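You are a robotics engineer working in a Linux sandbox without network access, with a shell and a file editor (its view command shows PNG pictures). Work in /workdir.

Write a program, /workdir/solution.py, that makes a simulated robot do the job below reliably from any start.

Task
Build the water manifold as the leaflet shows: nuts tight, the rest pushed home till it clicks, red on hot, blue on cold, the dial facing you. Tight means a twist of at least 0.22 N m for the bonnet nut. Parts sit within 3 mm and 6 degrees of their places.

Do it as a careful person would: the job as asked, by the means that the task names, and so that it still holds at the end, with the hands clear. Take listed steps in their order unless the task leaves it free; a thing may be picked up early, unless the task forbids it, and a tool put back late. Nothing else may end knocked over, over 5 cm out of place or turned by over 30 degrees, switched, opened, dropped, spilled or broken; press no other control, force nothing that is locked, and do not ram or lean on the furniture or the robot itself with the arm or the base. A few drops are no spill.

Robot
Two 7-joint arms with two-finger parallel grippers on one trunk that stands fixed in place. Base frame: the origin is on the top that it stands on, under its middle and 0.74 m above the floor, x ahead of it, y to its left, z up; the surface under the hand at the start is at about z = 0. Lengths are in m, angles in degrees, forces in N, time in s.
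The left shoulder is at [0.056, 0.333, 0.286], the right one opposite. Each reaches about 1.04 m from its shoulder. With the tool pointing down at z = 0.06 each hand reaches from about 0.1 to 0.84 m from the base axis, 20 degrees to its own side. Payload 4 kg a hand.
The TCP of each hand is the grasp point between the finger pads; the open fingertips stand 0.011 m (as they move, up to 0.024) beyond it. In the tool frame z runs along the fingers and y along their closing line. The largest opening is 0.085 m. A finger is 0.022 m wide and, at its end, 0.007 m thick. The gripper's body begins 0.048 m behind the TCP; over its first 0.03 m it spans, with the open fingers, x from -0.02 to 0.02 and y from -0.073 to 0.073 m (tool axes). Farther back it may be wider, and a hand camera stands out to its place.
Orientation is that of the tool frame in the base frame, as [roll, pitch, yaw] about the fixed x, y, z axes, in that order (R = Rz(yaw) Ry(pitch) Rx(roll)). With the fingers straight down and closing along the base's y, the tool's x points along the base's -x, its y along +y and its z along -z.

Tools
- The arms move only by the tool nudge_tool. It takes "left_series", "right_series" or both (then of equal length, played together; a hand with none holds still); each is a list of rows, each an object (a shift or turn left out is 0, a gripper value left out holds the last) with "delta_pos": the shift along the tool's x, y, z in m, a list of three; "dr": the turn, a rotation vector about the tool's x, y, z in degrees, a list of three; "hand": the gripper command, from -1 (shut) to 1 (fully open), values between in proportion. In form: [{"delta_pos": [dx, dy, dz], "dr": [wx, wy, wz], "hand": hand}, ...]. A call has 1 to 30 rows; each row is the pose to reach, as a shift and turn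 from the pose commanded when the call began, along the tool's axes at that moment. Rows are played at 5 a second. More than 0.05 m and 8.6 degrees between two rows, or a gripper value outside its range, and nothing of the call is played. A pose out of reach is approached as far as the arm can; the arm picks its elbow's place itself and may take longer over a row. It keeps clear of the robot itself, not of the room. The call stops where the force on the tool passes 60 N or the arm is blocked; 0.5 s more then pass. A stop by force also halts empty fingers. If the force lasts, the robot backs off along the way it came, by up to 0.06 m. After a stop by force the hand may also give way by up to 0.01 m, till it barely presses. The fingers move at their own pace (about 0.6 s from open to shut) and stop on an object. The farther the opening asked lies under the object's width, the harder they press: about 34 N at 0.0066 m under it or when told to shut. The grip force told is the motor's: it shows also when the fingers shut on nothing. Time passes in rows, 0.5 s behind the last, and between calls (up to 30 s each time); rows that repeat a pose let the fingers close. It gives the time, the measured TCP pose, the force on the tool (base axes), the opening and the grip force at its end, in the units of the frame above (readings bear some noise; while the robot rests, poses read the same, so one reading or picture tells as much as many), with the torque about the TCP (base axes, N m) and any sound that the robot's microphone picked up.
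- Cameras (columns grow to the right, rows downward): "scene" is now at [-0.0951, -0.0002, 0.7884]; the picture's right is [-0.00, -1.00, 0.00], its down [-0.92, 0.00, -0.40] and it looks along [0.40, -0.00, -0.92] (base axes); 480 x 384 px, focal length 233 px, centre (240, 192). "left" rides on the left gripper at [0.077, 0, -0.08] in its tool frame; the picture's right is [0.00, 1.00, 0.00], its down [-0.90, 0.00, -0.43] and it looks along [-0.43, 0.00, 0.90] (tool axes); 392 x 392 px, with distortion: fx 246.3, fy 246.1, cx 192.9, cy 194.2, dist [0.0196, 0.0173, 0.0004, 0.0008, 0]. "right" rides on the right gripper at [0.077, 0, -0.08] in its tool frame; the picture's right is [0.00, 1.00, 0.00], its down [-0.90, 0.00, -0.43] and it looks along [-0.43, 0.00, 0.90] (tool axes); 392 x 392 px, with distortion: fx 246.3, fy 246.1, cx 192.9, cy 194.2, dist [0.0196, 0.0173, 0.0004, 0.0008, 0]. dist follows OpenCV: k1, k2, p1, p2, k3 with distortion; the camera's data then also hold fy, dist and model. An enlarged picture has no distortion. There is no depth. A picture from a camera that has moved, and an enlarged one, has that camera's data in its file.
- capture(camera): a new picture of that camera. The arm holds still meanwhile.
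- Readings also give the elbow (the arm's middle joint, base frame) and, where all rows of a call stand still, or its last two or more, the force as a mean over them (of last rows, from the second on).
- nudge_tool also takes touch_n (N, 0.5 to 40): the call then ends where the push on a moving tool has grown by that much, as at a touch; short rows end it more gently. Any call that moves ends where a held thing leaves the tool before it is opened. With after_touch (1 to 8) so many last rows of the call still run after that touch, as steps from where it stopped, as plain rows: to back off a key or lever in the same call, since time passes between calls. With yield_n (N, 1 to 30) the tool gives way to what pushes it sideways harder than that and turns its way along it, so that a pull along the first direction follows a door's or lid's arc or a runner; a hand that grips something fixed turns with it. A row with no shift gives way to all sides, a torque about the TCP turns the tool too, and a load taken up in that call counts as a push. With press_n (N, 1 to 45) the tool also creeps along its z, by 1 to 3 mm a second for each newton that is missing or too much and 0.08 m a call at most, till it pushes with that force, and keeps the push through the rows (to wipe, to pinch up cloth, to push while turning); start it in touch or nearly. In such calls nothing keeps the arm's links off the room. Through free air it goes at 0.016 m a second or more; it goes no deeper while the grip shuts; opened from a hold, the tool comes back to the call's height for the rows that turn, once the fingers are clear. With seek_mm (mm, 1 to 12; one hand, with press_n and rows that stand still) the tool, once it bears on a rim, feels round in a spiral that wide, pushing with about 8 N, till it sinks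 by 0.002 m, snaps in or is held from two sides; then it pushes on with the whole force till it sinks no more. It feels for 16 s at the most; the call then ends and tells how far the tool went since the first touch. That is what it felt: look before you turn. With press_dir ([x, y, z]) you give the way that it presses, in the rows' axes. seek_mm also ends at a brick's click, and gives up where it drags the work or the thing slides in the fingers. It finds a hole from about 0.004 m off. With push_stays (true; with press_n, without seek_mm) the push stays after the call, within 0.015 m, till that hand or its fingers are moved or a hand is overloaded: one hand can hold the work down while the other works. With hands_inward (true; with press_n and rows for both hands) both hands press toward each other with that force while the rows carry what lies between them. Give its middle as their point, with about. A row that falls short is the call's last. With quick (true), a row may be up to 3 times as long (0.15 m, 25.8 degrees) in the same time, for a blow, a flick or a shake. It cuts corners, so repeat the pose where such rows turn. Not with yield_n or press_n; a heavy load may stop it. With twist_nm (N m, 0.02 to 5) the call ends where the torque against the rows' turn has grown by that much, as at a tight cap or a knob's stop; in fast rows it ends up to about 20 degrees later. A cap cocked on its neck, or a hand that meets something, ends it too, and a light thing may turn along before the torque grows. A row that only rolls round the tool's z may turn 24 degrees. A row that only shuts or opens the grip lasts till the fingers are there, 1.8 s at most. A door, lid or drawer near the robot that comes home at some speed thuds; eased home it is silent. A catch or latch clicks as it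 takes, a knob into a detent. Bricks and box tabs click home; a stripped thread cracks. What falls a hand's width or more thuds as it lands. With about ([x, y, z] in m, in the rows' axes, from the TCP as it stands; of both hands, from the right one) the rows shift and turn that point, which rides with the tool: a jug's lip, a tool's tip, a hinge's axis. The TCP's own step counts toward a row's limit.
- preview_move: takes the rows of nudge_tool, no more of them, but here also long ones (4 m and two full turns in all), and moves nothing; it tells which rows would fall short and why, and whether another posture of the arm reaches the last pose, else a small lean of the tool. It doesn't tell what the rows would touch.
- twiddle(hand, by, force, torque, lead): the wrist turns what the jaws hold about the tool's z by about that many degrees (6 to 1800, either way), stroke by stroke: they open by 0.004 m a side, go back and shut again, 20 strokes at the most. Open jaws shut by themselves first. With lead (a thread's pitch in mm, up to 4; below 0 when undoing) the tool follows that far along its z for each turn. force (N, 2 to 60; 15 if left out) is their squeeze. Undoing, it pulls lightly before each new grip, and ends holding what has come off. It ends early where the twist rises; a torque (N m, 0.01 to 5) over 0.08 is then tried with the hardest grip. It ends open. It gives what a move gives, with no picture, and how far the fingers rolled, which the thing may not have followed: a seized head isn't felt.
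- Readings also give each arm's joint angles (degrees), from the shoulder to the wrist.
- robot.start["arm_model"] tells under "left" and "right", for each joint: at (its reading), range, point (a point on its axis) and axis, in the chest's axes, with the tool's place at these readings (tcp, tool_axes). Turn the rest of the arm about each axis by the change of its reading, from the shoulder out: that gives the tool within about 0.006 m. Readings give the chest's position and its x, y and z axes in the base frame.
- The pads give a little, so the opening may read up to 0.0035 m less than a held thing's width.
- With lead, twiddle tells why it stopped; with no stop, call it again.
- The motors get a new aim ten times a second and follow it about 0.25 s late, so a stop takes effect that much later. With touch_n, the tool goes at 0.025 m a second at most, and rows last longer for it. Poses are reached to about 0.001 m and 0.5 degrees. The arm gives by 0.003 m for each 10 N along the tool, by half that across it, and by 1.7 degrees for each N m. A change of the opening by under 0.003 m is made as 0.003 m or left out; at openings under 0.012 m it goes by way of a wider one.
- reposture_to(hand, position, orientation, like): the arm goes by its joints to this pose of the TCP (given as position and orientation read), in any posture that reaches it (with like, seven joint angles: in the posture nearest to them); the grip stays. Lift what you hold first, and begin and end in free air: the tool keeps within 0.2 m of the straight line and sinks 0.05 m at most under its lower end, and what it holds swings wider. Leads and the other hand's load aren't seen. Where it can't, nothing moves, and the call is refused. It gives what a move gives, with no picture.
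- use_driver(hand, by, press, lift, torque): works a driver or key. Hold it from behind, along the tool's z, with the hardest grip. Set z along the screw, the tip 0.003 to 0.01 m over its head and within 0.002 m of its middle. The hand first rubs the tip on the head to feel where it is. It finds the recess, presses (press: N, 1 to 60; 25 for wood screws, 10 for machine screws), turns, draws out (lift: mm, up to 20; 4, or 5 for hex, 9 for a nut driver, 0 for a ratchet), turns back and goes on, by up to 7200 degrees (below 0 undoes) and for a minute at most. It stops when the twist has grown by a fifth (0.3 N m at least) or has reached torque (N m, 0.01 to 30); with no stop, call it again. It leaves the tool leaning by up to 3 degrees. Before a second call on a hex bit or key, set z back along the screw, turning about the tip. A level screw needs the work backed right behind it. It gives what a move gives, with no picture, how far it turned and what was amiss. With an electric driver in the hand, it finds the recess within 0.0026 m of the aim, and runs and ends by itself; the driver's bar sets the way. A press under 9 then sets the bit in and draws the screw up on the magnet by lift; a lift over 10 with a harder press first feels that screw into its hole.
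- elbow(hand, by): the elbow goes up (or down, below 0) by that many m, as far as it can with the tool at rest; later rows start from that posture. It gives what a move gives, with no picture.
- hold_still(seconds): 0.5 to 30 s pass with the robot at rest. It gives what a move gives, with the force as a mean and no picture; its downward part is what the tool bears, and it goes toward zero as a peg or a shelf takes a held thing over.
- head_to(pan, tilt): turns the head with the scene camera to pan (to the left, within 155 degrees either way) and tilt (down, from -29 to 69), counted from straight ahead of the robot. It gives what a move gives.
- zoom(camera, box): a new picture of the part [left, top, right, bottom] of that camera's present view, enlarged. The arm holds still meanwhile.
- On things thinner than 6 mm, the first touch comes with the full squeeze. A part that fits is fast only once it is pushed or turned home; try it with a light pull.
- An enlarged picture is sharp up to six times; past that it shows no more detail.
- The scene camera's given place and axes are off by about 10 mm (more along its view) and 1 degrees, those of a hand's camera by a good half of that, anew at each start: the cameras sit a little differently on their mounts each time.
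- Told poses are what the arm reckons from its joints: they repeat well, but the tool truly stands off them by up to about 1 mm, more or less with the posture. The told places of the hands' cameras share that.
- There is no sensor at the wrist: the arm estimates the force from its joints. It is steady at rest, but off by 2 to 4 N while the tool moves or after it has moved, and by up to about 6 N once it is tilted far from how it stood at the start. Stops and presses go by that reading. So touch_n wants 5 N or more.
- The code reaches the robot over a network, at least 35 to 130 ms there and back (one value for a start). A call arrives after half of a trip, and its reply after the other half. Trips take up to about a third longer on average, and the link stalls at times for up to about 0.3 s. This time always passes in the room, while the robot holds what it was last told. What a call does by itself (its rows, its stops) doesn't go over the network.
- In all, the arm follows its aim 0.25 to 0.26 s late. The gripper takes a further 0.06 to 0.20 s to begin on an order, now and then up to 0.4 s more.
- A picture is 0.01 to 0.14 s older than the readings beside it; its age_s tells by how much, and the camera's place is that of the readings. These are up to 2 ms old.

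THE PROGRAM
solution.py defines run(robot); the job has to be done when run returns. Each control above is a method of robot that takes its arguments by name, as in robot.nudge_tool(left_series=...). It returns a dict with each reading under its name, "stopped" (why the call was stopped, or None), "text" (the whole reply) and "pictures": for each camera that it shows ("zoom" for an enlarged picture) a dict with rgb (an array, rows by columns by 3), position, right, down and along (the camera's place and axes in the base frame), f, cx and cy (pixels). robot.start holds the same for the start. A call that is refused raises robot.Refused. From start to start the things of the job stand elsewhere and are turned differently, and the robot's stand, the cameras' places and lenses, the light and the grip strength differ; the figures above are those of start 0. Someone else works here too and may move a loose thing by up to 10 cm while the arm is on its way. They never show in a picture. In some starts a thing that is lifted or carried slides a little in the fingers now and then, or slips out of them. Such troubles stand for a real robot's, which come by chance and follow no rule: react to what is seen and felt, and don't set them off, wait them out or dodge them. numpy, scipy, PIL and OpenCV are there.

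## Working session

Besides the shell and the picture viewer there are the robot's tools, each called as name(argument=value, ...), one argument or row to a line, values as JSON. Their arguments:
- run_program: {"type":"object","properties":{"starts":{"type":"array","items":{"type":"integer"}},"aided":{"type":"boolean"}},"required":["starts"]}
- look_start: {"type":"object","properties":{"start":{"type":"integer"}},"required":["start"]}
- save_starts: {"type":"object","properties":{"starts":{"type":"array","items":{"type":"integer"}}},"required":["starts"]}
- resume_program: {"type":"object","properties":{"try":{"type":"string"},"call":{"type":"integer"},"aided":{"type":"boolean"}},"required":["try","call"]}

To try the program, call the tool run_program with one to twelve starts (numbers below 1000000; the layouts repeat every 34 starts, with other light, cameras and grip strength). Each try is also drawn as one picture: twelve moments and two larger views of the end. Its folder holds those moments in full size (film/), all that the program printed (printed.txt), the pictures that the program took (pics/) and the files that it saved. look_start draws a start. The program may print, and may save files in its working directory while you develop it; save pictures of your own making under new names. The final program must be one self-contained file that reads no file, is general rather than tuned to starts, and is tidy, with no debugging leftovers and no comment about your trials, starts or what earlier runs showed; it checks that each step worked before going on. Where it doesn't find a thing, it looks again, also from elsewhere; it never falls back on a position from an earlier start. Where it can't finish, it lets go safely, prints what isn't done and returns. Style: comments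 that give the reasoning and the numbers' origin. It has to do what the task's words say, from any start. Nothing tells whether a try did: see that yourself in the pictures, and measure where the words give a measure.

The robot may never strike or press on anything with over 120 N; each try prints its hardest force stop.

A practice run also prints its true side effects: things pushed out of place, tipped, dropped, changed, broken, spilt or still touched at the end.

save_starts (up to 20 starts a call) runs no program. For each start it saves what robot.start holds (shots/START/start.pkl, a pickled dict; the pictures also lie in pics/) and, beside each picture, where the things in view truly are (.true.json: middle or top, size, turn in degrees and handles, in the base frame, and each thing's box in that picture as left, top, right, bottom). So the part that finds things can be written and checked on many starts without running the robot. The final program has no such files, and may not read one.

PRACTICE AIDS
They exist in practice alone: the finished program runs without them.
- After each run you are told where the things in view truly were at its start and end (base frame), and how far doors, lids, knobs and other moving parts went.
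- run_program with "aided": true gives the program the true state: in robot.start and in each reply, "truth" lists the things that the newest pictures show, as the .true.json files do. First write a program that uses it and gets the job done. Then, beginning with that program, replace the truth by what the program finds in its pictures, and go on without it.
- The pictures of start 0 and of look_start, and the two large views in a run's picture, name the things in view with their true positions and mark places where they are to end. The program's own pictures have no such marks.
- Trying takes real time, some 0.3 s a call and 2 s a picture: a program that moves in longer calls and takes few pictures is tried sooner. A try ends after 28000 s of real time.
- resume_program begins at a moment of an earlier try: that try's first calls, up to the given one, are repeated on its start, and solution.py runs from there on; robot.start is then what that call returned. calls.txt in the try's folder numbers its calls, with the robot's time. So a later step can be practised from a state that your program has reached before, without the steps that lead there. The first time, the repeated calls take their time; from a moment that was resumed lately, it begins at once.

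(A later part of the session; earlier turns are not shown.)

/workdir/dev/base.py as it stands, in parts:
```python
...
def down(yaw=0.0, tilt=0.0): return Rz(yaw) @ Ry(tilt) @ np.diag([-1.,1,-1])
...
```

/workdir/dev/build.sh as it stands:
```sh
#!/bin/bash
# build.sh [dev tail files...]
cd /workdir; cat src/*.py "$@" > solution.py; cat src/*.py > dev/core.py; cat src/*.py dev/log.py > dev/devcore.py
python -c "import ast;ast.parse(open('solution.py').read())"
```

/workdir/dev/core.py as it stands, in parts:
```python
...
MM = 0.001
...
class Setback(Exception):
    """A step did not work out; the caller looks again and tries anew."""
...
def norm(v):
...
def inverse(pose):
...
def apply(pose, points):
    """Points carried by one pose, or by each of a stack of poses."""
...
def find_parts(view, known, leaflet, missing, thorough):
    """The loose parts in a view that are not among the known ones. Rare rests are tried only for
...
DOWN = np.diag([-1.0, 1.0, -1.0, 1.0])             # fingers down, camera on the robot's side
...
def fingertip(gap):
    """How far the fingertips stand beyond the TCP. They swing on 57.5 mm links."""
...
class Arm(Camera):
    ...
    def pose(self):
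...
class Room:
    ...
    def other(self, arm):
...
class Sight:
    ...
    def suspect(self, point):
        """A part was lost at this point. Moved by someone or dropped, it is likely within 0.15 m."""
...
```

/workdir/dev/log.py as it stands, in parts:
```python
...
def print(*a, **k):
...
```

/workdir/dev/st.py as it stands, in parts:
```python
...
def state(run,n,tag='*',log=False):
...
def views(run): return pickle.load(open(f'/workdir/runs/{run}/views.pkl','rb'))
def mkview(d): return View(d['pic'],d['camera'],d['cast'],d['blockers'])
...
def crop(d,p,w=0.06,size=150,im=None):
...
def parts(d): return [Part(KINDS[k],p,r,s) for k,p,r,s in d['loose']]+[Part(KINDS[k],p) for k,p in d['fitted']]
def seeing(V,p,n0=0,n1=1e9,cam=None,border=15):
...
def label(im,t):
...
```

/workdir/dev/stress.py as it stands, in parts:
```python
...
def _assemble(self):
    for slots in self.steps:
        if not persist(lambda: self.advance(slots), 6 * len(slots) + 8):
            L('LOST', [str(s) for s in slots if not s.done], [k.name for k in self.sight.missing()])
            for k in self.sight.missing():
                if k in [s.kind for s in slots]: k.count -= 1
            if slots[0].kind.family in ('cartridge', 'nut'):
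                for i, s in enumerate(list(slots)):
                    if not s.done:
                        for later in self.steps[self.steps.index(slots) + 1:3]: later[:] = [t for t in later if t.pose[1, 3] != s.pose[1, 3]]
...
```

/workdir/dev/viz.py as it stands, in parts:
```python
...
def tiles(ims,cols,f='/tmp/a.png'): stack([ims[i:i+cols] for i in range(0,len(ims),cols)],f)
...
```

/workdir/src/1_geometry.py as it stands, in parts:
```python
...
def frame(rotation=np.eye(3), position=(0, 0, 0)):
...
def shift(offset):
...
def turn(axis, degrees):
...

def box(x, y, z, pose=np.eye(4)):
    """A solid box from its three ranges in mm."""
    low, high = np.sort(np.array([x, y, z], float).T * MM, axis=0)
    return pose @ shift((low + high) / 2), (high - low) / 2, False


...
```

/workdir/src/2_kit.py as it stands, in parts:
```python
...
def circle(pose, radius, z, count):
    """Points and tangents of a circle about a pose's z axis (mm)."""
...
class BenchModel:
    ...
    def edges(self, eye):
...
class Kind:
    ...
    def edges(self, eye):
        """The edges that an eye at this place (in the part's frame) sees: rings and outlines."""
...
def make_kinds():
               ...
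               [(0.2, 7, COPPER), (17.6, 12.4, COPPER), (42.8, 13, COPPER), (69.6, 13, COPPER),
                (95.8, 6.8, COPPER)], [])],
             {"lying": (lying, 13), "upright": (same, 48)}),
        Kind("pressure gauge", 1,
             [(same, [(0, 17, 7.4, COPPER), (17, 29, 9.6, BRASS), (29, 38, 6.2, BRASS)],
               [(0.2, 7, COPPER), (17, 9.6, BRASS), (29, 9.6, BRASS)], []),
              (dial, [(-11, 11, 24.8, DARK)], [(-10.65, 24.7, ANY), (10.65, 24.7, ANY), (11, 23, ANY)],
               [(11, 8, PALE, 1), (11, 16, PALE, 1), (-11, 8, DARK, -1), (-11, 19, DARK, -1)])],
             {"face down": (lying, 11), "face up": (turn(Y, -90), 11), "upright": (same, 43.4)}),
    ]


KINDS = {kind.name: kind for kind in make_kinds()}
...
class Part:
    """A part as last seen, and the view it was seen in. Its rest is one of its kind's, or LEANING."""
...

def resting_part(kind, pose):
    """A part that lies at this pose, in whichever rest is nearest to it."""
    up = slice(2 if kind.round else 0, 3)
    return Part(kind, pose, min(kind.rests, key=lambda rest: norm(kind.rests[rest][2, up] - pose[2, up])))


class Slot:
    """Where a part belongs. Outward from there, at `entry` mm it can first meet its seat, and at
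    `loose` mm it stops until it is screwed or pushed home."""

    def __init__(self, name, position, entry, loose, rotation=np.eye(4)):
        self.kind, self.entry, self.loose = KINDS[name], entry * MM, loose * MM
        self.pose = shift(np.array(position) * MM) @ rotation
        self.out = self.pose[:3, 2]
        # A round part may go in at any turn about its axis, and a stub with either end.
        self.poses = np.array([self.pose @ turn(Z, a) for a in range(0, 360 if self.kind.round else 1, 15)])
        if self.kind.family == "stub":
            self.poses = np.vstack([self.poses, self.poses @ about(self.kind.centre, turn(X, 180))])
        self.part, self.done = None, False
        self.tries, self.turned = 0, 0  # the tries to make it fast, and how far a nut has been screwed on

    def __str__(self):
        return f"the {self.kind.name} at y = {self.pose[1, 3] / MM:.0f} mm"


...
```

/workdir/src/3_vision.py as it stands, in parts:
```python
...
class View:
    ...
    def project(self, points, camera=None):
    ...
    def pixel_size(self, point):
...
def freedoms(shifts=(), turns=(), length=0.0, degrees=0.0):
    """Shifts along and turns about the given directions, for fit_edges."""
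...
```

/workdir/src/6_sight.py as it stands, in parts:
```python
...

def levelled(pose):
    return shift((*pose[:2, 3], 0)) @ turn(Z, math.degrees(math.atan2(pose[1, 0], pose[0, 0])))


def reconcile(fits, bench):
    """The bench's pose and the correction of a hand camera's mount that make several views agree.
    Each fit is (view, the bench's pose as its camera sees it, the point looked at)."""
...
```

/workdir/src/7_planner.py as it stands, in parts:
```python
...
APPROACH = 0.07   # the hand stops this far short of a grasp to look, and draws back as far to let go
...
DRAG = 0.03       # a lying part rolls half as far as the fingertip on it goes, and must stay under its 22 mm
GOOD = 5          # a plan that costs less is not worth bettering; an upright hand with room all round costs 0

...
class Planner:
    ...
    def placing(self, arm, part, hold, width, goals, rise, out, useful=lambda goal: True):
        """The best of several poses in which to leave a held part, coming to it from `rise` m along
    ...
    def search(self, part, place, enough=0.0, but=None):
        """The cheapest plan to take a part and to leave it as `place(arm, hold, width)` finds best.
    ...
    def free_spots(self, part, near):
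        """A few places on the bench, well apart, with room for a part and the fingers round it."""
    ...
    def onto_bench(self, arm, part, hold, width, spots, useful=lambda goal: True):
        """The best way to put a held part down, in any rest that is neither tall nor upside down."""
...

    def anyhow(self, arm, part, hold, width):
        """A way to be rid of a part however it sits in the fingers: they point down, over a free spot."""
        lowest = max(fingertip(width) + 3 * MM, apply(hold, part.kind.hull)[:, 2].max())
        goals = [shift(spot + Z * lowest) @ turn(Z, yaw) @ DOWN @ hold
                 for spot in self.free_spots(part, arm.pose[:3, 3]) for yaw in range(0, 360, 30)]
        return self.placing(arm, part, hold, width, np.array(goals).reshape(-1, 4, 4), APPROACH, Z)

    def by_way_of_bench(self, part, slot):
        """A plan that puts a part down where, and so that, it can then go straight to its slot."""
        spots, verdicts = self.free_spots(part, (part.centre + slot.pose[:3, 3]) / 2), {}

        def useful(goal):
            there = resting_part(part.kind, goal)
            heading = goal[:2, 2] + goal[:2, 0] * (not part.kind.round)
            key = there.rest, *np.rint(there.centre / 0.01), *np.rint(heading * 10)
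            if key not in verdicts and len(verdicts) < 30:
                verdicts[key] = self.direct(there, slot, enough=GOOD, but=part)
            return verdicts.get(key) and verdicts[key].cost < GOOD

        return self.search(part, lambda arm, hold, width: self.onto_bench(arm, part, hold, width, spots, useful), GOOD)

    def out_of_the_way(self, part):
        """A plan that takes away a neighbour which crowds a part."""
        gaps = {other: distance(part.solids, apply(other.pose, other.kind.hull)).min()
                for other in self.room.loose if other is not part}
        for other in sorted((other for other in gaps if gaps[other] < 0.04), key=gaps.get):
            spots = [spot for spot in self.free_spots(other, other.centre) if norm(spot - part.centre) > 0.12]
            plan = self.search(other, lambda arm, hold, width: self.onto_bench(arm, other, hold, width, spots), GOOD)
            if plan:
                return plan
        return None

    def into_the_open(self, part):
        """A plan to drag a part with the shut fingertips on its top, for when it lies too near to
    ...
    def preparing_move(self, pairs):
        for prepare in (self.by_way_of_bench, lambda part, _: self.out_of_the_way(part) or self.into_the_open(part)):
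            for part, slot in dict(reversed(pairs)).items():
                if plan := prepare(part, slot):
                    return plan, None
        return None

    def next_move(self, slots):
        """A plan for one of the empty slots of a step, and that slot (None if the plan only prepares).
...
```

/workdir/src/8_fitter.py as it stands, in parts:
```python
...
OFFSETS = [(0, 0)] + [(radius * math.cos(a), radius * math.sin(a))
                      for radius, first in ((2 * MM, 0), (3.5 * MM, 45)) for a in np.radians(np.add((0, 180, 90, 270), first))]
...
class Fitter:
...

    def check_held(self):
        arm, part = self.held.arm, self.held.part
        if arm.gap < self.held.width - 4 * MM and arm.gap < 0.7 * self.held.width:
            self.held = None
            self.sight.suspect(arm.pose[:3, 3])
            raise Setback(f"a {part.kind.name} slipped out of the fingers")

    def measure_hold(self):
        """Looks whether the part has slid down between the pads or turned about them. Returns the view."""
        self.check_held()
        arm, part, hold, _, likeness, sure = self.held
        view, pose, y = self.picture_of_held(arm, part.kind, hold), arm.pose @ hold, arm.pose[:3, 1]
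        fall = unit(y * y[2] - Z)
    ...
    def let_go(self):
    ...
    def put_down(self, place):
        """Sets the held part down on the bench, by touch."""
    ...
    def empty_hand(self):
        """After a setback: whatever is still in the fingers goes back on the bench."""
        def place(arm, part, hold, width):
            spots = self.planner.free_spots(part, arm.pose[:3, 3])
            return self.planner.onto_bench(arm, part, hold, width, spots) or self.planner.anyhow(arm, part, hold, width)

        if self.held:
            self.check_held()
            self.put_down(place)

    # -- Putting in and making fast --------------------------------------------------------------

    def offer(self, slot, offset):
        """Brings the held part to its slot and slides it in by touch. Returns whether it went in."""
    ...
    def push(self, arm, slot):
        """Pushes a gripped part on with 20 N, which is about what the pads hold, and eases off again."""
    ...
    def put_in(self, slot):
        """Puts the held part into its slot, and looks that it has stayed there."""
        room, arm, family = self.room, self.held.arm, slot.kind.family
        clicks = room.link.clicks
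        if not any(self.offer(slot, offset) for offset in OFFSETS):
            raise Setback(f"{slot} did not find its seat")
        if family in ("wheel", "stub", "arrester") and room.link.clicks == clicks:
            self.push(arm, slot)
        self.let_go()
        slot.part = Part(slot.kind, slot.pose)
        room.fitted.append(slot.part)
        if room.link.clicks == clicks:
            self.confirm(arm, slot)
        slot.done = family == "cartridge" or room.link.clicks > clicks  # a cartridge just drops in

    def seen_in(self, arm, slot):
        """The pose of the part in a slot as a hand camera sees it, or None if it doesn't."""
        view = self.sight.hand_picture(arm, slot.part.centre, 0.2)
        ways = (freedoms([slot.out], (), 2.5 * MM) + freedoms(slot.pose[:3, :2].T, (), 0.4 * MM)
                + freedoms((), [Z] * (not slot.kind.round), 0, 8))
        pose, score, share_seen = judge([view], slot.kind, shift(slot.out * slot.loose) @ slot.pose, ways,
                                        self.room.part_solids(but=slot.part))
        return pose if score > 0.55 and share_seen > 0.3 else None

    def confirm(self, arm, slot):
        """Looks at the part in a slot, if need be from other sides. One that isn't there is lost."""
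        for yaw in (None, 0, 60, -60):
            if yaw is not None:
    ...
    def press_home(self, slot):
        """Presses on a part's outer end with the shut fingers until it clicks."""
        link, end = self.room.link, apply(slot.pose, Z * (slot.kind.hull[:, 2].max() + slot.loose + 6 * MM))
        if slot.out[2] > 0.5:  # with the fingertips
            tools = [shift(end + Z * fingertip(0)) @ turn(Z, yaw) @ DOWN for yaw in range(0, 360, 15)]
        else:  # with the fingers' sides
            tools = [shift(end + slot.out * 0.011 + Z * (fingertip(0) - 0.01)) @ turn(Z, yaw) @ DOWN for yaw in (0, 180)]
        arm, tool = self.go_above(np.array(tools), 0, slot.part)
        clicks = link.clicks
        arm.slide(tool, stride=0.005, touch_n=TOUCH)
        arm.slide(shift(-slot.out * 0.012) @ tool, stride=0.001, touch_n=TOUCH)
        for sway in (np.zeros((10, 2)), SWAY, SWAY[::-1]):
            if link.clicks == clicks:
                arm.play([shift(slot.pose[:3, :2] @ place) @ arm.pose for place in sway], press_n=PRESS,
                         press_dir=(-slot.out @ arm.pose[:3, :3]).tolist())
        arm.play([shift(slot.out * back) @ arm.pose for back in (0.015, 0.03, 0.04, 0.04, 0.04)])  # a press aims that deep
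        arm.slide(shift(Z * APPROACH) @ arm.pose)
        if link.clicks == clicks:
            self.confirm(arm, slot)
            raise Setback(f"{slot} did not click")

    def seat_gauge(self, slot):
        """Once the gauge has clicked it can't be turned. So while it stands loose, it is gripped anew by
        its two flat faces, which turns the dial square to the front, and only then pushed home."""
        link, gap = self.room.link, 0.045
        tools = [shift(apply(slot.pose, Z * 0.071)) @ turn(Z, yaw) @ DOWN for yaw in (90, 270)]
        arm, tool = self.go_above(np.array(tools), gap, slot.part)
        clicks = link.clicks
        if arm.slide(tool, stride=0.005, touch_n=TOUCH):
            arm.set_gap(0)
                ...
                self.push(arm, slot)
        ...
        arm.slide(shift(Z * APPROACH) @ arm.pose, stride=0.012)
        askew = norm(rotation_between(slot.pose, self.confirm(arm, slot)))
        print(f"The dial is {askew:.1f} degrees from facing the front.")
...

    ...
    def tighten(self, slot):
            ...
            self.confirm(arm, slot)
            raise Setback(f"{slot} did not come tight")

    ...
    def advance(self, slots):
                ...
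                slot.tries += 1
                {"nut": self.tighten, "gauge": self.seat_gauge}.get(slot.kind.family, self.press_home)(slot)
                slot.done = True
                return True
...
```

```bash
cd /workdir && python - <<'E'
import sys; sys.path.insert(0,'dev'); from ed import *
sub('8_fitter.py','''    def check_held(self):
        arm, part = self.held.arm, self.held.part
        if arm.gap < self.held.width - 4 * MM and arm.gap < 0.7 * self.held.width:
            self.held = None
            self.sight.suspect(arm.pose[:3, 3])
            raise Setback(f"a {part.kind.name} slipped out of the fingers")
''','''    def check_held(self):
        """A move ends where a part slips out, so it has fallen from about where the hand is. Over
        a slot, it may have fallen right in: that is assumed until a look tells otherwise."""
        arm, part, hold, width, *_ = self.held
        if arm.gap < min(width - 4 * MM, 0.7 * width):
            self.held, point = None, apply(arm.pose @ hold, part.kind.centre)
            self.sight.suspect(point)
            for slot in itertools.chain(*self.steps):
                if slot.kind is part.kind and not slot.part and norm(np.cross(point - slot.pose[:3, 3], slot.out)) < 0.02 * slot.out[2]:
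                    self.fill(slot)
            raise Setback(f"a {part.kind.name} slipped out of the fingers")
''')
sub('8_fitter.py','''        """Puts the held part into its slot, and looks that it has stayed there."""
        room, arm, family = self.room, self.held.arm, slot.kind.family
        clicks = room.link.clicks
        if not any(self.offer(slot, offset) for offset in OFFSETS):
            raise Setback(f"{slot} did not find its seat")
        if family in ("wheel", "stub", "arrester") and room.link.clicks == clicks:
            self.push(arm, slot)
        self.let_go()
        slot.part = Part(slot.kind, slot.pose)
        room.fitted.append(slot.part)
        if room.link.clicks == clicks:
            self.confirm(arm, slot)
        slot.done = family == "cartridge" or room.link.clicks > clicks  # a cartridge just drops in
''','''        """Puts the held part into its slot. If it clicks home on the way, it is done."""
        link, clicks = self.room.link, self.room.link.clicks
        if not any(self.offer(slot, offset) for offset in OFFSETS):
            raise Setback(f"{slot} did not find its seat")
        if slot.kind.family in ("wheel", "stub", "arrester") and link.clicks == clicks:
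            self.push(self.held.arm, slot)
        self.fill(slot)
        self.let_go()
        slot.done = link.clicks > clicks

    def fill(self, slot):
        slot.part, slot.tries, slot.turned = Part(slot.kind, slot.pose), 0, 0
        self.room.fitted.append(slot.part)
''')
sub('8_fitter.py','''        ways = (freedoms([slot.out], (), 2.5 * MM) + freedoms(slot.pose[:3, :2].T, (), 0.4 * MM)
''','''        ways = (freedoms([slot.out], (), 2.5 * MM if slot.loose else 0.3 * MM) + freedoms(slot.pose[:3, :2].T, (), 0.4 * MM)
''')
sub('8_fitter.py','''        return pose if score > 0.55 and share_seen > 0.3 else None

    def confirm(self, arm, slot):
        """Looks at the part in a slot, if need be from other sides. One that isn't there is lost."""
''','''        return pose if score > 0.55 and share_seen > 0.3 else None  # an empty slot scores under 0.5

    def confirm(self, slot):
        """Looks at the part in a slot, if need be from other sides. One that isn't there is lost."""
        arm = min(self.room.arms, key=lambda arm: norm(arm.pose[:3, 3] - slot.part.centre))
''')
sub('8_fitter.py','''        if link.clicks == clicks:
            self.confirm(arm, slot)
            raise Setback(f"{slot} did not click")''','''        if link.clicks == clicks:
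            raise Setback(f"{slot} did not click")''')
sub('8_fitter.py','self.confirm(arm, slot)))','self.confirm(slot)))')
sub('8_fitter.py','''            self.confirm(arm, slot)
            raise Setback(f"{slot} did not come tight")''','''            raise Setback(f"{slot} did not come tight")''')
sub('8_fitter.py','''                {"nut": self.tighten, "gauge": self.seat_gauge}.get(slot.kind.family, self.press_home)(slot)
''','''                self.confirm(slot)
                if slot.loose:  # a cartridge just drops in
                    {"nut": self.tighten, "gauge": self.seat_gauge}.get(slot.kind.family, self.press_home)(slot)
''')
sub('8_fitter.py','6 * len(slots) + 8','7 * len(slots) + 8')
E
sed -i 's/6 \* len(slots) + 8/7 * len(slots) + 8/' dev/stress.py
awk '$1>=686 && $1<=800' runs/028_start34/log.txt | grep -v "view\|travel\|look_closer\|like " | cut -c1-190 | head -70
```

```text
 686   2093  1319          . nudge l n5  p[ 13.7  -3.5 162. ] gap 58.3 f[-2.3  2.3  0.4]
 687   2095  1320          . nudge l n2  p[ 13.8  -3.6 162.1] gap 49.3 f[-2.   2.3  1.5]
 687   2095  1320      !carry: stress drop
 687   2095  1320    !offer: stress drop
 687   2095  1320  !put_in: stress drop
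 687   2095  1320  PRINT Setback: stress drop.
 687   2095  1320  put_down fn
 687   2095  1320    carry fn 0.07 [   0.    0. 1000.]
 688   2099  1325        DROP pressure gauge [ 16.2 -30.2 142.7]
 689   2100  1326        . nudge l n5  p[ 43.4 -67.8 170.6] gap 58.3 f[-1.8  1.8  0.5]
 690   2102  1326        . nudge l n2  p[ 43.5 -67.7 170.7] gap 0.0 f[-1.8  1.9  0.5]
 690   2102  1326    !carry: stress drop
 690   2102  1326  !put_down: stress drop
 690   2102  1326  PRINT Setback: stress drop.
 690   2102  1326  PRINT Setback: a pressure gauge slipped out of the fingers.
 690   2102  1326  take_stock (pressure gauge)
 690   2102  1326    survey
 699   2108  1349    =survey  missing ['pressure gauge']
 714   2199  1402  =take_stock  missing []
 714   2199  1402  next_move (<gauge@-3>)
 714   2199  1407  =next_move (Drag(left <pressure gauge leaning [139.2  57.3  41.3] s0.63> way [-26.  15.   0.] tool [[159.5  38.5 105.6] z[0.35, 0.61, -0.71]]), None) 
 714   2199  1407  drag Drag(left <pressure gauge leaning [139.2  57.3  41.3] s0.63> way [-26.  15.   0.] tool [[159.5  38.5 105.6] z[0.35, 0.61, -0.71]])
 716   2208  1411    . nudge l n2  p[159.4  38.1 175.4] gap 42.8 f[-0.3 -0.1  0.5]
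 716   2208  1411    still_there left <pressure gauge leaning [139.2  57.3  41.3] s0.63>
 717   2208  1412    =still_there True 
 718   2211  1413    . nudge l n2  p[159.4  38.1 175.4] gap 0.0 f[-0.4  0.   0.6]
 719   2215  1414    . nudge l n16 {'touch_n': 8} p[160.6  39.1 109. ] gap 0.0 f[ 0.4 -1.   0.6]
 720   2220  1417    . nudge l n25 {'touch_n': 25} p[135.   53.3 111.9] gap 0.0 f[ 0.8 -0.6  1.6]
 721   2222  1418    . nudge l n6  p[134.2  53.8 180. ] gap 42.5 f[ 2.2  1.5 -1.4]
 722   2222  1423  take_stock (pressure gauge)
 722   2222  1423    survey
 730   2231  1449    =survey  missing ['pressure gauge']
 737   2263  1474  =take_stock  missing []
 737   2263  1474  next_move (<gauge@-3>)
 737   2263  1479  =next_move (Drag(right <pressure gauge leaning [115.4 -21.3  24.3] s0.66> way [-26.  15.   0.] tool [[121.9  -7.9  79.6] z[0.0, 0.0, -1.0]]), None) 
 737   2263  1479  drag Drag(right <pressure gauge leaning [115.4 -21.3  24.3] s0.66> way [-26.  15.   0.] tool [[121.9  -7.9  79.6] z[0.0, 0.0, -1.0]])
 741   2290  1487    . nudge r n2  p[122.1  -8.3 149.9] gap 42.5 f[ 1.4  1.6 -3. ]
 741   2290  1487    still_there right <pressure gauge leaning [115.4 -21.3  24.3] s0.66>
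 742   2290  1488    =still_there True 
 743   2292  1489    . nudge r n2  p[122.1  -8.3 149.8] gap 0.0 f[ 1.4  1.5 -3. ]
 744   2296  1491    . nudge r n17 {'touch_n': 8} p[121.3  -7.9  78.7] gap 0.0 f[ 0.8  2.7 -1. ]
 745   2302  1494    . nudge r n25 {'touch_n': 25} p[95.6  7.3 79.1] gap 0.0 f[ 0.6  2.5 -0.8]
 746   2304  1494    . nudge r n6  p[ 95.5   6.9 149. ] gap 42.8 f[ 0.9  1.6 -1.8]
 747   2304  1497  take_stock (pressure gauge)
 747   2304  1497  =take_stock  missing []
 747   2304  1497  next_move (<gauge@-3>)
 747   2304  1503  =next_move (Plan(1.0 left <pressure gauge face up [ 87.7 -20.2  11. ] s0.81> w50 tilt 0/0), None) 
 747   2304  1503  pick Plan(1.0 left <pressure gauge face up [ 87.7 -20.2  11. ] s0.81> w50 tilt 0/0)
 751   2324  1509    still_there left <pressure gauge face up [ 87.7 -20.2  11. ] s0.81>
 752   2324  1511    =still_there True 
 753   2327  1512    . nudge l n3  p[86.6 -1.6 93.7] gap 65.7 f[-1.3 -1.   0.2]
 754   2331  1514    . nudge l n17 {'touch_n': 8} p[85.8 -1.9 23.6] gap 65.7 f[ 1.2  0.5 -1.1]
 755   2332  1515    . nudge l n2  p[85.8 -2.1 23.9] gap 49.3 f[ 2.   0.1 -0.5]
 755   2332  1515    hold_at_rest Plan(1.0 left <pressure gauge face up [ 88.1 -20.6  11. ] s0.83> w50 tilt 0/0)
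 756   2332  1515      judge settle pressure gauge moved [ 0.3 -0.2  0. ] turned [0.4 0.  0. ] score 0.79 seen 1.00
 756   2332  1515    =hold_at_rest Held([[37.6 49.6 13. ] z[-0.6, -0.8, -0.0]] n113 True) 
 757   2334  1516    . nudge l n6  p[ 86.6  -2.4 106.3] gap 49.3 f[-1.   0.1 -1.5]
 757   2334  1516  =pick True 
 757   2334  1516  put_down fn
 757   2334  1516    carry fn 0.07 [   0.    0. 1000.]
 759   2339  1520      measure_hold
 761   2343  1523    . nudge l n15 {'touch_n': 8} p[-200.7  -80.8   29.3] gap 49.3 f[-1.   0.4 -1.2]
 762   2345  1524    . nudge l n9 {'touch_n': 8} p[-200.6  -81.4   24.3] gap 49.3 f[-0.9  1.6  3.7]
 762   2345  1524    let_go
 763   2346  1525      . nudge l n2  p[-200.6  -81.5   22.8] gap 58.3 f[-1.5  0.3  1.8]
 764   2348  1526      . nudge l n8  p[-200.4  -81.    92.9] gap 58.3 f[-0.8 -0.2 -0.2]
 765   2348  1526  take_stock (pressure gauge)
 765   2348  1526  =take_stock  missing []
 765   2348  1526  next_move (<gauge@-3>)
 765   2348  1529  =next_move (Plan(4.0 left <pressure gauge face up [-200.8 -100.2   11. ] s0.71> w50 tilt 30/75), <gauge@-3>) 
```

```bash
cd /workdir && awk '$1>=780 && $1<=870' runs/028_start34/log.txt | grep "DROP\|=next_move\|=still\|PRINT" | cut -c1-190; dev/py <<'E'
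V=views('028_start34')['views']
ims=[]
for d in V:
    if 700<=d['n']<=864 and d['tag'] in('still_there','drag'):
        g=[p for p in parts(d) if p.kind.family=='gauge']
        if g: p=g[0].centre
        im=d['pic']['rgb'].copy(); v=mkview(d)
        for q in g:
            for u in v.project(apply(q.pose,q.kind.edges(apply(inverse(q.pose),v.eye))[0])): cv2.circle(im,tuple(map(int,u)),0,(0,255,0),-1)
        ims.append(label(crop(d,p,0.09,200,im),f"{d['n']} {d['tag']}"))
tiles(ims[:18],6)
E
```

```text
 780   2385  1548          DROP pressure gauge [  2.1  -3.2 134.7]
 782   2388  1549  PRINT Setback: stress drop.
 782   2388  1549  PRINT Setback: a pressure gauge slipped out of the fingers.
 793   2416  1587  =next_move (Drag(left <pressure gauge leaning [107.8  13.1  41.9] s0.66> way [-15. -26.   0.] tool [[114.6  19.6 109.7] z[0.0, 0.0, -1.0]]), None) 
 798   2442  1597    =still_there True 
 813   2490  1645  =next_move (Drag(left <pressure gauge leaning [53.8 -3.4 29.6] s0.66> way [ 26. -15.   0.] tool [[65.3  1.5 74.8] z[0.0, 0.0, -1.0]]), None) 
 816   2508  1653    =still_there True 
 821   2523  1668  =next_move (Drag(left <pressure gauge leaning [56.4 -4.1 26.2] s0.45> way [ 26. -15.   0.] tool [[65.6  0.4 73.2] z[0.0, 0.0, -1.0]]), None) 
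 824   2532  1673    =still_there True 
 838   2578  1758  =next_move (Drag(left <pressure gauge leaning [58.   2.8 26. ] s0.64> way [ 15. -26.   0.] tool [[73.3 13.8 74. ] z[0.0, 0.0, -1.0]]), None) 
 842   2612  1771    =still_there True 
 856   2656  1835  =next_move (Drag(left <pressure gauge leaning [54.6 -6.2 27.1] s0.71> way [ 26. -15.   0.] tool [[65.4 -2.4 72.9] z[0.0, 0.0, -1.0]]), None) 
 859   2678  1843    =still_there True 
 865   2705  1862  PRINT Not done: the valve cartridge at y = -135 mm, the pressure gauge at y = -3 mm.
```

View /tmp/a.png

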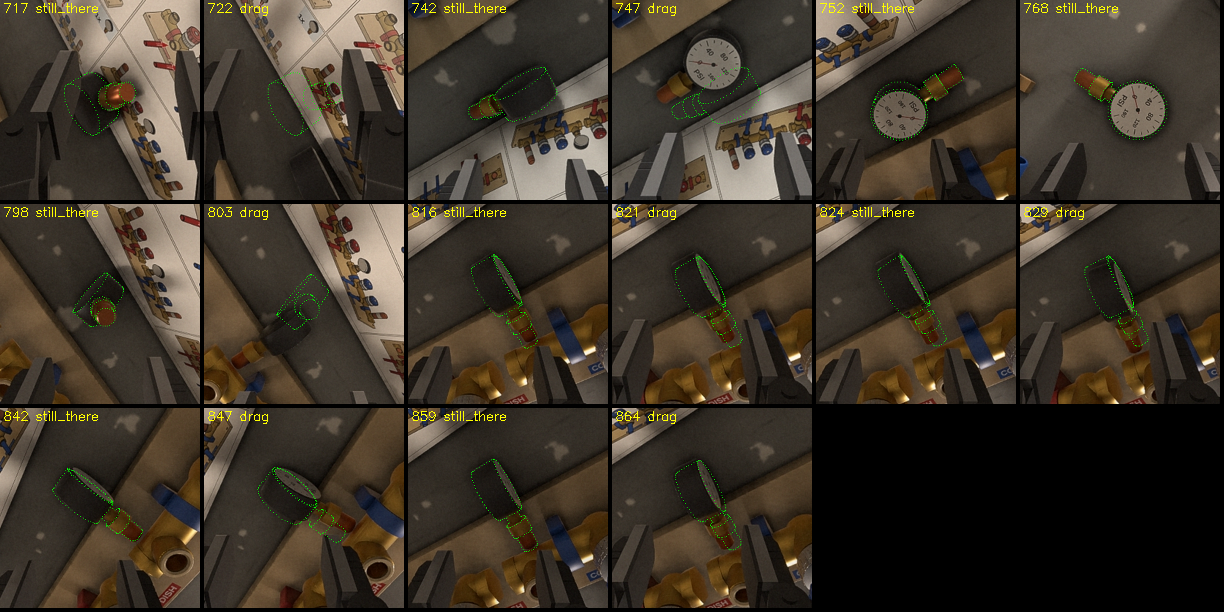

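```bash
cd /workdir && python dev/drops.py runs/028_start41 | cut -c1-400; awk '$1>=350 && $1<=590' runs/028_start41/log.txt | grep "DROP\|=next_move\|=still_there False\|PRINT\|=carry" | cut -c1-170 | head -50
```

```text
== runs/028_start41
 Sll Sll DRAG
  82 D cartridge[47 172 151] S
  134 D cartridge[-37 -462 109] S pd car:lyi pd car:lyi
  201 D cartridge[59 238 116] S car:lyi nut:lyi
  260 D nut[53 204 93] Sllllll
  308 D nut[8 -13 158] Sl
  339 D nut[2 68 133] S
  353 D nut[-5 -344 103] S nut:inv pd nut:lyi nut:inv pd nut:lyi !431:the right arm was stopped: stopped (right han S nut:inv pd
  444 D nut[-135 79 78] S nut:inv pd nut:lyi
  482 D nut[-175 78 118] S DRAG DRAG DRAG DRAG DRAG pd DRAG
  586 LOST ['the bonnet nut at y = -135 mm'] []
  661 D stub[-125 188 83] S
  733 D stub[-128 -227 86] S gau:lea !813:the fingers did not get hold of a pressure ga gau:lea gau:lea pd
 353    991   843          DROP bonnet nut [  -5.8 -344.8  103.1]
 355    994   844  PRINT Setback: stress drop.
 355    994   844  PRINT Setback: a bonnet nut slipped out of the fingers.
 358   1000   861  =next_move (Plan(3.9 left <bonnet nut inverted [  29.1 -358.4   26.5] s0.70> w38 tilt 45/45), None) 
 371   1042   881    =carry ([[-167.5 -100.    18.6] z[1.0, 0.0, 0.0]], view) 
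 376   1051   889  =next_move (Plan(3.9 left <bonnet nut lying [-159.8 -100.4   18.6] s0.65> w38 tilt 33/60), <nut@-68>) 
 391   1082   908      =carry ([[  0.  -67.9  74.8] z[0.0, 0.0, 1.0]], view) 
 405   1210   988  =next_move (Plan(3.4 left <bonnet nut inverted [-66.7  34.1  25.5] s0.78> w38 tilt 45/45), None) 
 415   1250  1006    =carry ([[-140.    72.5   18.6] z[0.0, 1.0, 0.0]], view) 
 420   1260  1014  =next_move (Plan(2.8 right <bonnet nut lying [-139.6   84.4   18.7] s0.66> w38 tilt 45/45), <nut@68>) 
 431   1283  1025  PRINT Setback: the right arm was stopped: stopped (right hand): the held thing left the tool; the commanded pose is now the measured one.
 431   1283  1025  PRINT Setback: a bonnet nut slipped out of the fingers.
 434   1288  1065  =next_move (Plan(4.1 left <bonnet nut inverted [-121.2  122.5    7.5] s0.81> w38 tilt 45/45), None) 
 444   1336  1083        DROP bonnet nut [-135.5   79.4   78.7]
 446   1339  1085  PRINT Setback: stress drop.
 446   1339  1085  PRINT Setback: a bonnet nut slipped out of the fingers.
 449   1345  1088  =next_move (Plan(0.3 right <bonnet nut upright [-185.9   91.2    7.5] s0.76> w38 tilt 0/0), <nut@68>) 
 452   1351  1093    =still_there False 
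 452   1351  1131  =next_move (Plan(5.0 left <bonnet nut inverted [-181.3   91.7    7.5] s0.81> w38 tilt 45/47), None) 
 465   1411  1154    =carry ([[-140.    72.5   18.6] z[0.0, 1.0, 0.0]], view) 
 470   1420  1161  =next_move (Plan(4.8 right <bonnet nut lying [-140.5   82.4   18.5] s0.66> w38 tilt 45/45), <nut@68>) 
 482   1444  1173          DROP bonnet nut [-175.2   78.3  118.4]
 484   1448  1175  PRINT Setback: stress drop.
 484   1448  1175  PRINT Setback: a bonnet nut slipped out of the fingers.
 487   1453  1180  =next_move (Plan(0.3 left <bonnet nut upright [-174.2   45.2    7.5] s0.92> w38 tilt 0/0), <nut@68>) 
 498   1472  1193      =carry ([[ 0.  67.9 74.8] z[0.0, 0.0, 1.0]], view) 
 509   1583  1254  =next_move (Drag(left <bonnet nut inverted [  70.4 -203.1    7.5] s0.86> way [15. 26.  0.] tool [[  70.5 -211.7   41.3] z[0.22, -0.13, -0.97]]), None) 
 518   1612  1275  =next_move (Drag(right <bonnet nut inverted [  78.  -192.8    7.5] s0.83> way [ 0. 30.  0.] tool [[  73.7 -200.3   41.3] z[-0.26, 0.0, -0.97]]), None) 
 530   1651  1295  =next_move (Plan(0.6 right <bonnet nut upright [  75.7 -179.6    7.5] s0.77> w38 tilt 0/0), <nut@-135>) 
 532   1655  1300    =still_there False 
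 532   1655  1303  =next_move (Drag(right <bonnet nut inverted [  75.8 -179.6    7.5] s0.80> way [15. 26.  0.] tool [[  72.1 -186.1   39.2] z[0.0, 0.0, -1.0]]), None) 
 540   1688  1324  =next_move (Drag(right <bonnet nut inverted [  90.8 -156.5    7.5] s0.84> way [ 0. 30.  0.] tool [[  90.9 -164.    39.2] z[0.0, 0.0, -1.0]]), None) 
 548   1711  1345  =next_move (Drag(right <bonnet nut inverted [  91.7 -129.1    7.5] s0.84> way [ 0. 30.  0.] tool [[  91.8 -136.6   39.2] z[0.0, 0.0, -1.0]]), None) 
 556   1734  1373  =next_move (Plan(3.5 left <hammer arrester lying [76.5 -2.  13. ] s0.79> w26 tilt 15/0), None) 
 570   1772  1389    =carry ([[-118.4  -76.    13. ] z[-0.87, -0.5, 0.0]], view) 
 575   1782  1399  =next_move (Drag(right <bonnet nut inverted [  92.5 -101.5    7.5] s0.84> way [ 0. 30.  0.] tool [[  92.6 -109.    39.2] z[0.0, 0.0, -1.0]]), None) 
 586   1816  1420  =next_move (Plan(1.5 right <red valve wheel upright [-209.5  428.6    9.5] s0.87> w40 tilt 30/30), <wheel@135>) 
```

```bash
cd /workdir && python - <<'E'
import sys; sys.path.insert(0,'dev'); from ed import *
sub('2_kit.py','''             {"face down": (lying, 11), "face up": (turn(Y, -90), 11), "upright": (same, 43.4)}),''',
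'''             {"face down": (lying, 11), "face up": (turn(Y, -90), 11), "upright": (same, 43.4),
              "on its left": (turn(X, 73.7), 19.3), "on its right": (turn(X, -73.7), 19.3)}),''')
cut('2_kit.py','def resting_part(kind, pose):','class Slot:','''def resting_part(kind, pose):
    """A part that is let go at this pose over the bench, as it comes to lie: in its nearest rest."""
    rolled = [(rest, resting @ turn(Z, roll)) for rest, resting in kind.rests.items()
              for roll in range(0, 360 if kind.round else 1, 5)]
    rest, resting = min(rolled, key=lambda option: norm(option[1][2, :3] - pose[2, :3]))
    heading = pose[:3, :3] @ resting[:3, :3].T
    return Part(kind, levelled(frame(heading, apply(pose, kind.centre))) @ resting, rest)


''')
sub('6_sight.py','''def levelled(pose):
    return shift((*pose[:2, 3], 0)) @ turn(Z, math.degrees(math.atan2(pose[1, 0], pose[0, 0])))


''','')
sub('1_geometry.py','''def box(x, y, z''','''def levelled(pose):
    """The nearest pose that stands level at height 0."""
    return shift((*pose[:2, 3], 0)) @ turn(Z, math.degrees(math.atan2(pose[1, 0] - pose[0, 1], pose[0, 0] + pose[1, 1])))


def box(x, y, z''')
cut('7_planner.py','    def anyhow(self','    def by_way_of_bench','''    def anyhow(self, arm, part, hold, width, spots):
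        """A way to put a part down however it sits in the fingers: in a rest if it can be, and else
        with the fingers pointing down."""
        lowest = max(fingertip(width) + 3 * MM, apply(hold, part.kind.hull)[:, 2].max())
        goals = [shift(spot + Z * lowest) @ turn(Z, yaw) @ DOWN @ hold for spot in spots for yaw in range(0, 360, 30)]
        return (self.onto_bench(arm, part, hold, width, spots)
                or self.placing(arm, part, hold, width, np.array(goals).reshape(-1, 4, 4), APPROACH, Z))

    def aside(self, part, spots):
        """A plan that takes a part to one of some free spots."""
        return self.search(part, lambda arm, hold, width: self.anyhow(arm, part, hold, width, spots), GOOD)

''')
sub('7_planner.py','''            spots = [spot for spot in self.free_spots(other, other.centre) if norm(spot - part.centre) > 0.12]
            plan = self.search(other, lambda arm, hold, width: self.onto_bench(arm, other, hold, width, spots), GOOD)
            if plan:
                return plan
''','''            if plan := self.aside(other, [spot for spot in self.free_spots(other, other.centre) if norm(spot - part.centre) > 0.12]):
                return plan
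''')
sub('7_planner.py','''        for prepare in (self.by_way_of_bench, lambda part, _: self.out_of_the_way(part) or self.into_the_open(part)):
''','''        def clear(part, _):
            return self.aside(part, self.free_spots(part, OPEN_BENCH)) or self.out_of_the_way(part) or self.into_the_open(part)

        for prepare in (self.by_way_of_bench, clear):
''')
sub('7_planner.py','''GOOD = 5 ''','''OPEN_BENCH = np.array([-0.16, 0, 0])  # between the cradles, where both arms can come from most sides
GOOD = 5 ''')
sub('8_fitter.py','''        def place(arm, part, hold, width):
            spots = self.planner.free_spots(part, arm.pose[:3, 3])
            return self.planner.onto_bench(arm, part, hold, width, spots) or self.planner.anyhow(arm, part, hold, width)

        if self.held:
            self.check_held()
            self.put_down(place)
''','''        if self.held:
            self.check_held()
            spots = self.planner.free_spots(self.held.part, self.held.arm.pose[:3, 3])
            self.put_down(functools.partial(self.planner.anyhow, spots=spots))
''')
E
dev/build.sh dev/log.py; ls runs/028_start41/ | grep "state_05[0-9]" | head; ls runs/028_start34 | grep "state_0[78]"; dev/py <<'E'
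import time
for run,n in(('028_start41',509),('028_start34',821),('028_start34',829),('028_start34',847),('028_start34',747)):
    try: F=state(run,n)
    except IndexError: print('no',n); continue
    slots=[ [s for s in ss if not s.part] for ss in F.steps]; slots=[s for s in slots if s and any(p.kind is s[0].kind for p in F.room.loose)]
    if not slots: print(n,'nothing'); continue
    F.room.turn_head=lambda *a:0
    t=time.time(); m=F.planner.next_move(slots[0]); print(n,D_(m),D_(m[0].placing.goal) if hasattr(m[0],'placing') else '',time.time()-t)
    if hasattr(m[0],'placing'): print('   ',D_(resting_part(m[0].part.kind,m[0].placing.goal)))
E
```

```text
state_0503_adv.pk
state_0509_adv.pk
state_0518_adv.pk
state_0530_adv.pk
state_0532_adv.pk
state_0540_adv.pk
state_0548_adv.pk
state_0556_adv.pk
state_0575_adv.pk
state_0586_adv.pk
state_0722_adv.pk
state_0747_adv.pk
state_0765_adv.pk
state_0782_adv.pk
state_0782_fail.pk
state_0803_adv.pk
state_0821_adv.pk
state_0829_adv.pk
state_0847_adv.pk
509 (Plan(0.9 right <bonnet nut inverted [  70.376  -203.0635    7.5   ] s0.86> w38 tilt 0/0), None) [[-260.   200.    15.5] z[-0.0, 0.0, -1.0]] 1.7892475128173828
    <bonnet nut inverted [-259.9826  199.7108    7.5   ] s1.00>
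821 (Plan(0.2 left <pressure gauge leaning [56.3714 -4.1135 26.2061] s0.45> w22 tilt 15/7), None) [[-280.8278 -143.9252    7.1191] z[0.48, -0.83, 0.28]] 0.7862725257873535
    <pressure gauge on its right [-260.  -180.    19.3] s1.00>
829 nothing
847 nothing
747 (Plan(1.0 left <pressure gauge face up [ 87.7096 -20.1615  11.    ] s0.81> w50 tilt 0/0), None) [[-200.  -143.4   11. ] z[0.0, 1.0, 0.0]] 3.7248823642730713
    <pressure gauge face up [-200. -100.   11.] s1.00>
```

```bash
cd /workdir && python - <<'E'
import sys; sys.path.insert(0,'dev'); from ed import *
sub('7_planner.py','''            return self.aside(part, self.free_spots(part, OPEN_BENCH)) or self.out_of_the_way(part) or self.into_the_open(part)
''','''            spots = [spot for spot in self.free_spots(part, OPEN_BENCH) if norm(spot - part.centre) > 0.08]
            return self.aside(part, spots[:3]) or self.out_of_the_way(part) or self.into_the_open(part)
''')
E
dev/build.sh dev/log.py; python dev/drops.py runs/028_start48 runs/028_start49 runs/028_start50| cut -c1-250; dev/py <<'E'
for run,p,n0,n1 in (('028_start49',[0.262,-0.018,0.018],604,900),('028_start49',[0.304,0.2,0.02],1067,1400),('028_start48',[0.262,0.059,0.025],0,2000),('028_start37',[0.049,0.038,0.01],200,500)):
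    C=views(run); p=apply(inverse(C['bench'][0]),np.array(p))
    S=seeing(C['views'],p,n0,n1)
    print(run,p*1000,[(d['n'],d['tag'][:4]) for d in S][:30])
E
```

```text
== runs/028_start48
 Sl
  70 D cartridge[0 67 123] Sllllll
  118 D cartridge[7 65 125] Sllllll
  162 D cartridge[-5 -95 132] Sllllll car:lyi !209:the fingers did not get hold of a valve cartr car:lyi Sllllll car:lyi car:lyi pd car:lyi !312:the right arm was stopped: stopped (right han Sllllll DRAG Sllllll car:lyi Sllllll car:lyi
  460 D cartridge[4 67 124] Slllllllllllllll Sll Slllllllllllllll Slllllllllll Slllllllllllllll Slllllll Slllllllllllllll Slllllllllllll Slllllllllll Slllllllllllllll Slllllllllllllll Slllllllllllllll Sl !1307:no valve cartridge is to be found.
  1307 LOST ['the valve cartridge at y = 68 mm', 'the valve cartridge at y = -135 mm'] ['valve cartridge']
  1343 D nut[-17 -173 148] Sllllll
  1432 D wheel[-122 323 91] Sllllll
  1487 D wheel[8 -41 175] Sllllll
  1529 D wheel[-82 -301 124] Sllllll Sllllll
  1696 D arrester[-16 186 147] Sll S Sllllll pd !1795:the right arm was stopped: stopped (right han Sllllll pd
  1832 D gauge[138 -361 86] Sllllll
  1868 D gauge[66 -84 148] Sllllll pd
  1909 D gauge[115 -308 88] Sllllll pd
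  1939 D gauge[150 -325 92] Sllllll pd
  1971 D gauge[154 -392 88] Sllllll
  2028 LOST [] ['bonnet nut']
== runs/028_start49
 Sll
  70 D cartridge[-88 272 127] S car:lyi
  99 D cartridge[62 -7 116] Slllllllll DRAG S car:lyi !234:the left arm was stopped: stopped (left hand) S
  267 D nut[-61 -33 161] S S
  336 D wheel[-218 400 89] S
  350 D wheel[-167 382 96] S
  365 D wheel[-36 196 164] S
  378 D wheel[-45 197 145] S
  442 D wheel[-169 35 92] S
  484 D wheel[6 -175 151] S DRAG whe:inv pd !517:the blue valve wheel sits too badly in the fi pd S
  604 D stub[-106 137 42] Slllllllllllllll Slllllllllllllll Slllllllllllllll Sl !914:no red pipe stub is to be found.
  914 LOST ['the red pipe stub at y = 68 mm'] ['red pipe stub']
  924 D arrester[53 445 83] S S
  948 D arrester[97 467 85] S
  963 D arrester[32 278 140] Sllllll !1001:the right arm was stopped: stopped (right han Sllllll Sllllll pd
  1067 D arrester[-106 -342 92] Slllllllllllllll Slllllllllllllll Slllllllllllllll Sl !1312:no hammer arrester is to be found.
  1312 LOST ['the hammer arrester at y = 200 mm'] ['hammer arrester']
== runs/028_start50
 Sl
  66 D cartridge[-249 45 90] S car:lyi pd car:lyi
  113 D cartridge[-21 -153 171] S car:lyi pd car:lyi
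  148 D cartridge[-22 60 128] S pd DRAG car:lyi !203:no way was found to fetch the valve cartridge
  203 LOST ['the valve cartridge at y = -135 mm'] []
  239 D nut[-29 85 143] Slllll Sllllll
  338 D nut[78 -103 106] Sllllll !374:the fingers did not get hold of a bonnet nut. Sllllll
  457 D wheel[-29 54 143] Sllllll whe:inv pd whe:lyi
  544 D wheel[4 75 141] Sl Slllllllllllllll Sllll Slllllll Slllllllllllllll Slllllllllllllll Slllllllllllllll Sl !863:no red valve wheel is to be found.
  863 LOST ['the red valve wheel at y = 68 mm'] ['bonnet nut', 'red valve wheel']
  874 D stub[-133 183 92] Sllllll
  918 D stub[-124 119 81] Sllllll
  957 D stub[-211 39 90] Slllll
  1076 D arrester[-48 434 97] Sl
  1131 D arrester[60 -310 99] S
028_start49 [-112.4441  137.2478   17.5847] [(611, 'surv'), (613, 'surv'), (622, 'look'), (657, 'meas'), (701, 'look'), (727, 'look'), (734, 'surv'), (736, 'surv'), (816, 'surv'), (817, 'surv'), (822, 'look')]
028_start49 [-70.6166 355.2807  19.6122] [(1076, 'surv'), (1077, 'surv'), (1106, 'meas'), (1160, 'surv'), (1163, 'surv'), (1230, 'surv'), (1233, 'surv'), (1305, 'surv'), (1308, 'surv')]
028_start48 [-112.7345  163.339    24.7706] [(1, 'find'), (2, 'find'), (6, 'cali'), (7, 'find'), (10, 'cali'), (16, 'cali'), (18, 'cali'), (25, 'cali'), (31, 'cali'), (35, 'surv'), (39, 'surv'), (55, 'meas'), (60, 'seen'), (64, 'stil'), (76, 'surv'), (77, 'surv'), (124, 'surv'), (126, 'surv'), (168, 'surv'), (171, 'surv'), (220, 'surv'), (224, 'surv'), (316, 'surv'), (319, 'surv'), (340, 'look'), (366, 'surv'), (368, 'surv'), (411, 'surv'), (413, 'surv'), (420, 'look')]
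028_start37 [-325.8314   43.0428    9.6389] [(227, 'meas'), (232, 'seen'), (255, 'look'), (315, 'look'), (334, 'look'), (474, 'look')]
```

```bash
cd /workdir && cat > /tmp/ft.py <<'E'
def test(run,p,ns,kind,w=0.09):
    C=views(run); p=np.array(p)*MM; ims=[]
    for d in C['views']:
        if d['n'] in ns:
            v=mkview(d); t=time.time()
            f=find_parts(v,parts(d),d['leaflet'],[KINDS[kind]],True)
            print(run,d['n'],d['cam'],f'px {v.pixel_size(p)*1000:.2f}',[D_(x) for x in f],round(time.time()-t,1))
            im=d['pic']['rgb'].copy()
            for q in f:
                for u in v.project(apply(q.pose,q.kind.edges(apply(inverse(q.pose),v.eye))[0])): cv2.circle(im,tuple(map(int,u)),0,(0,255,0),-1)
            ims.append(label(crop(d,p,w,200,im),d['n']))
    return ims
E
(cat /tmp/ft.py; cat <<'E'
ims=test('028_start49',[-112,137,17],(611,622,701,727,822),'red pipe stub')+test('028_start49',[-70,355,19],(1076,1106),'hammer arrester')+test('028_start48',[-112,163,24],(316,340,420),'valve cartridge',0.06)+test('028_start37',[-325,43,10],(255,315,334,474),'valve cartridge')
tiles(ims,5)
E
) | dev/py
```

```text
028_start49 611 scene px 1.11 ['<red pipe stub leaning [-131.058   136.8939   35.8399] s0.70>', '<red pipe stub lying [-137.6359 -201.6723   16.    ] s0.93>'] 2.3
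028_start49 622 left px 2.07 [] 0.1
028_start49 701 left px 0.80 [] 0.4
028_start49 727 right px 1.59 [] 0.4
028_start49 822 left px 1.16 [] 1.1
028_start49 1076 scene px 1.20 ['<hammer arrester leaning [-70.3455 354.618   18.5209] s0.69>'] 2.1
028_start49 1106 right px 2.59 [] 1.8
028_start48 316 scene px 1.10 ['<red pipe stub lying [-137.1048 -202.0319   16.    ] s0.93>'] 0.7
028_start48 340 right px 0.87 [] 0.9
028_start48 420 left px 0.87 [] 0.1
028_start37 255 right px 0.91 [] 0.1
028_start37 315 left px 0.96 [] 0.1
028_start37 334 right px 0.92 [] 0.1
028_start37 474 left px 0.99 [] 0.1
```

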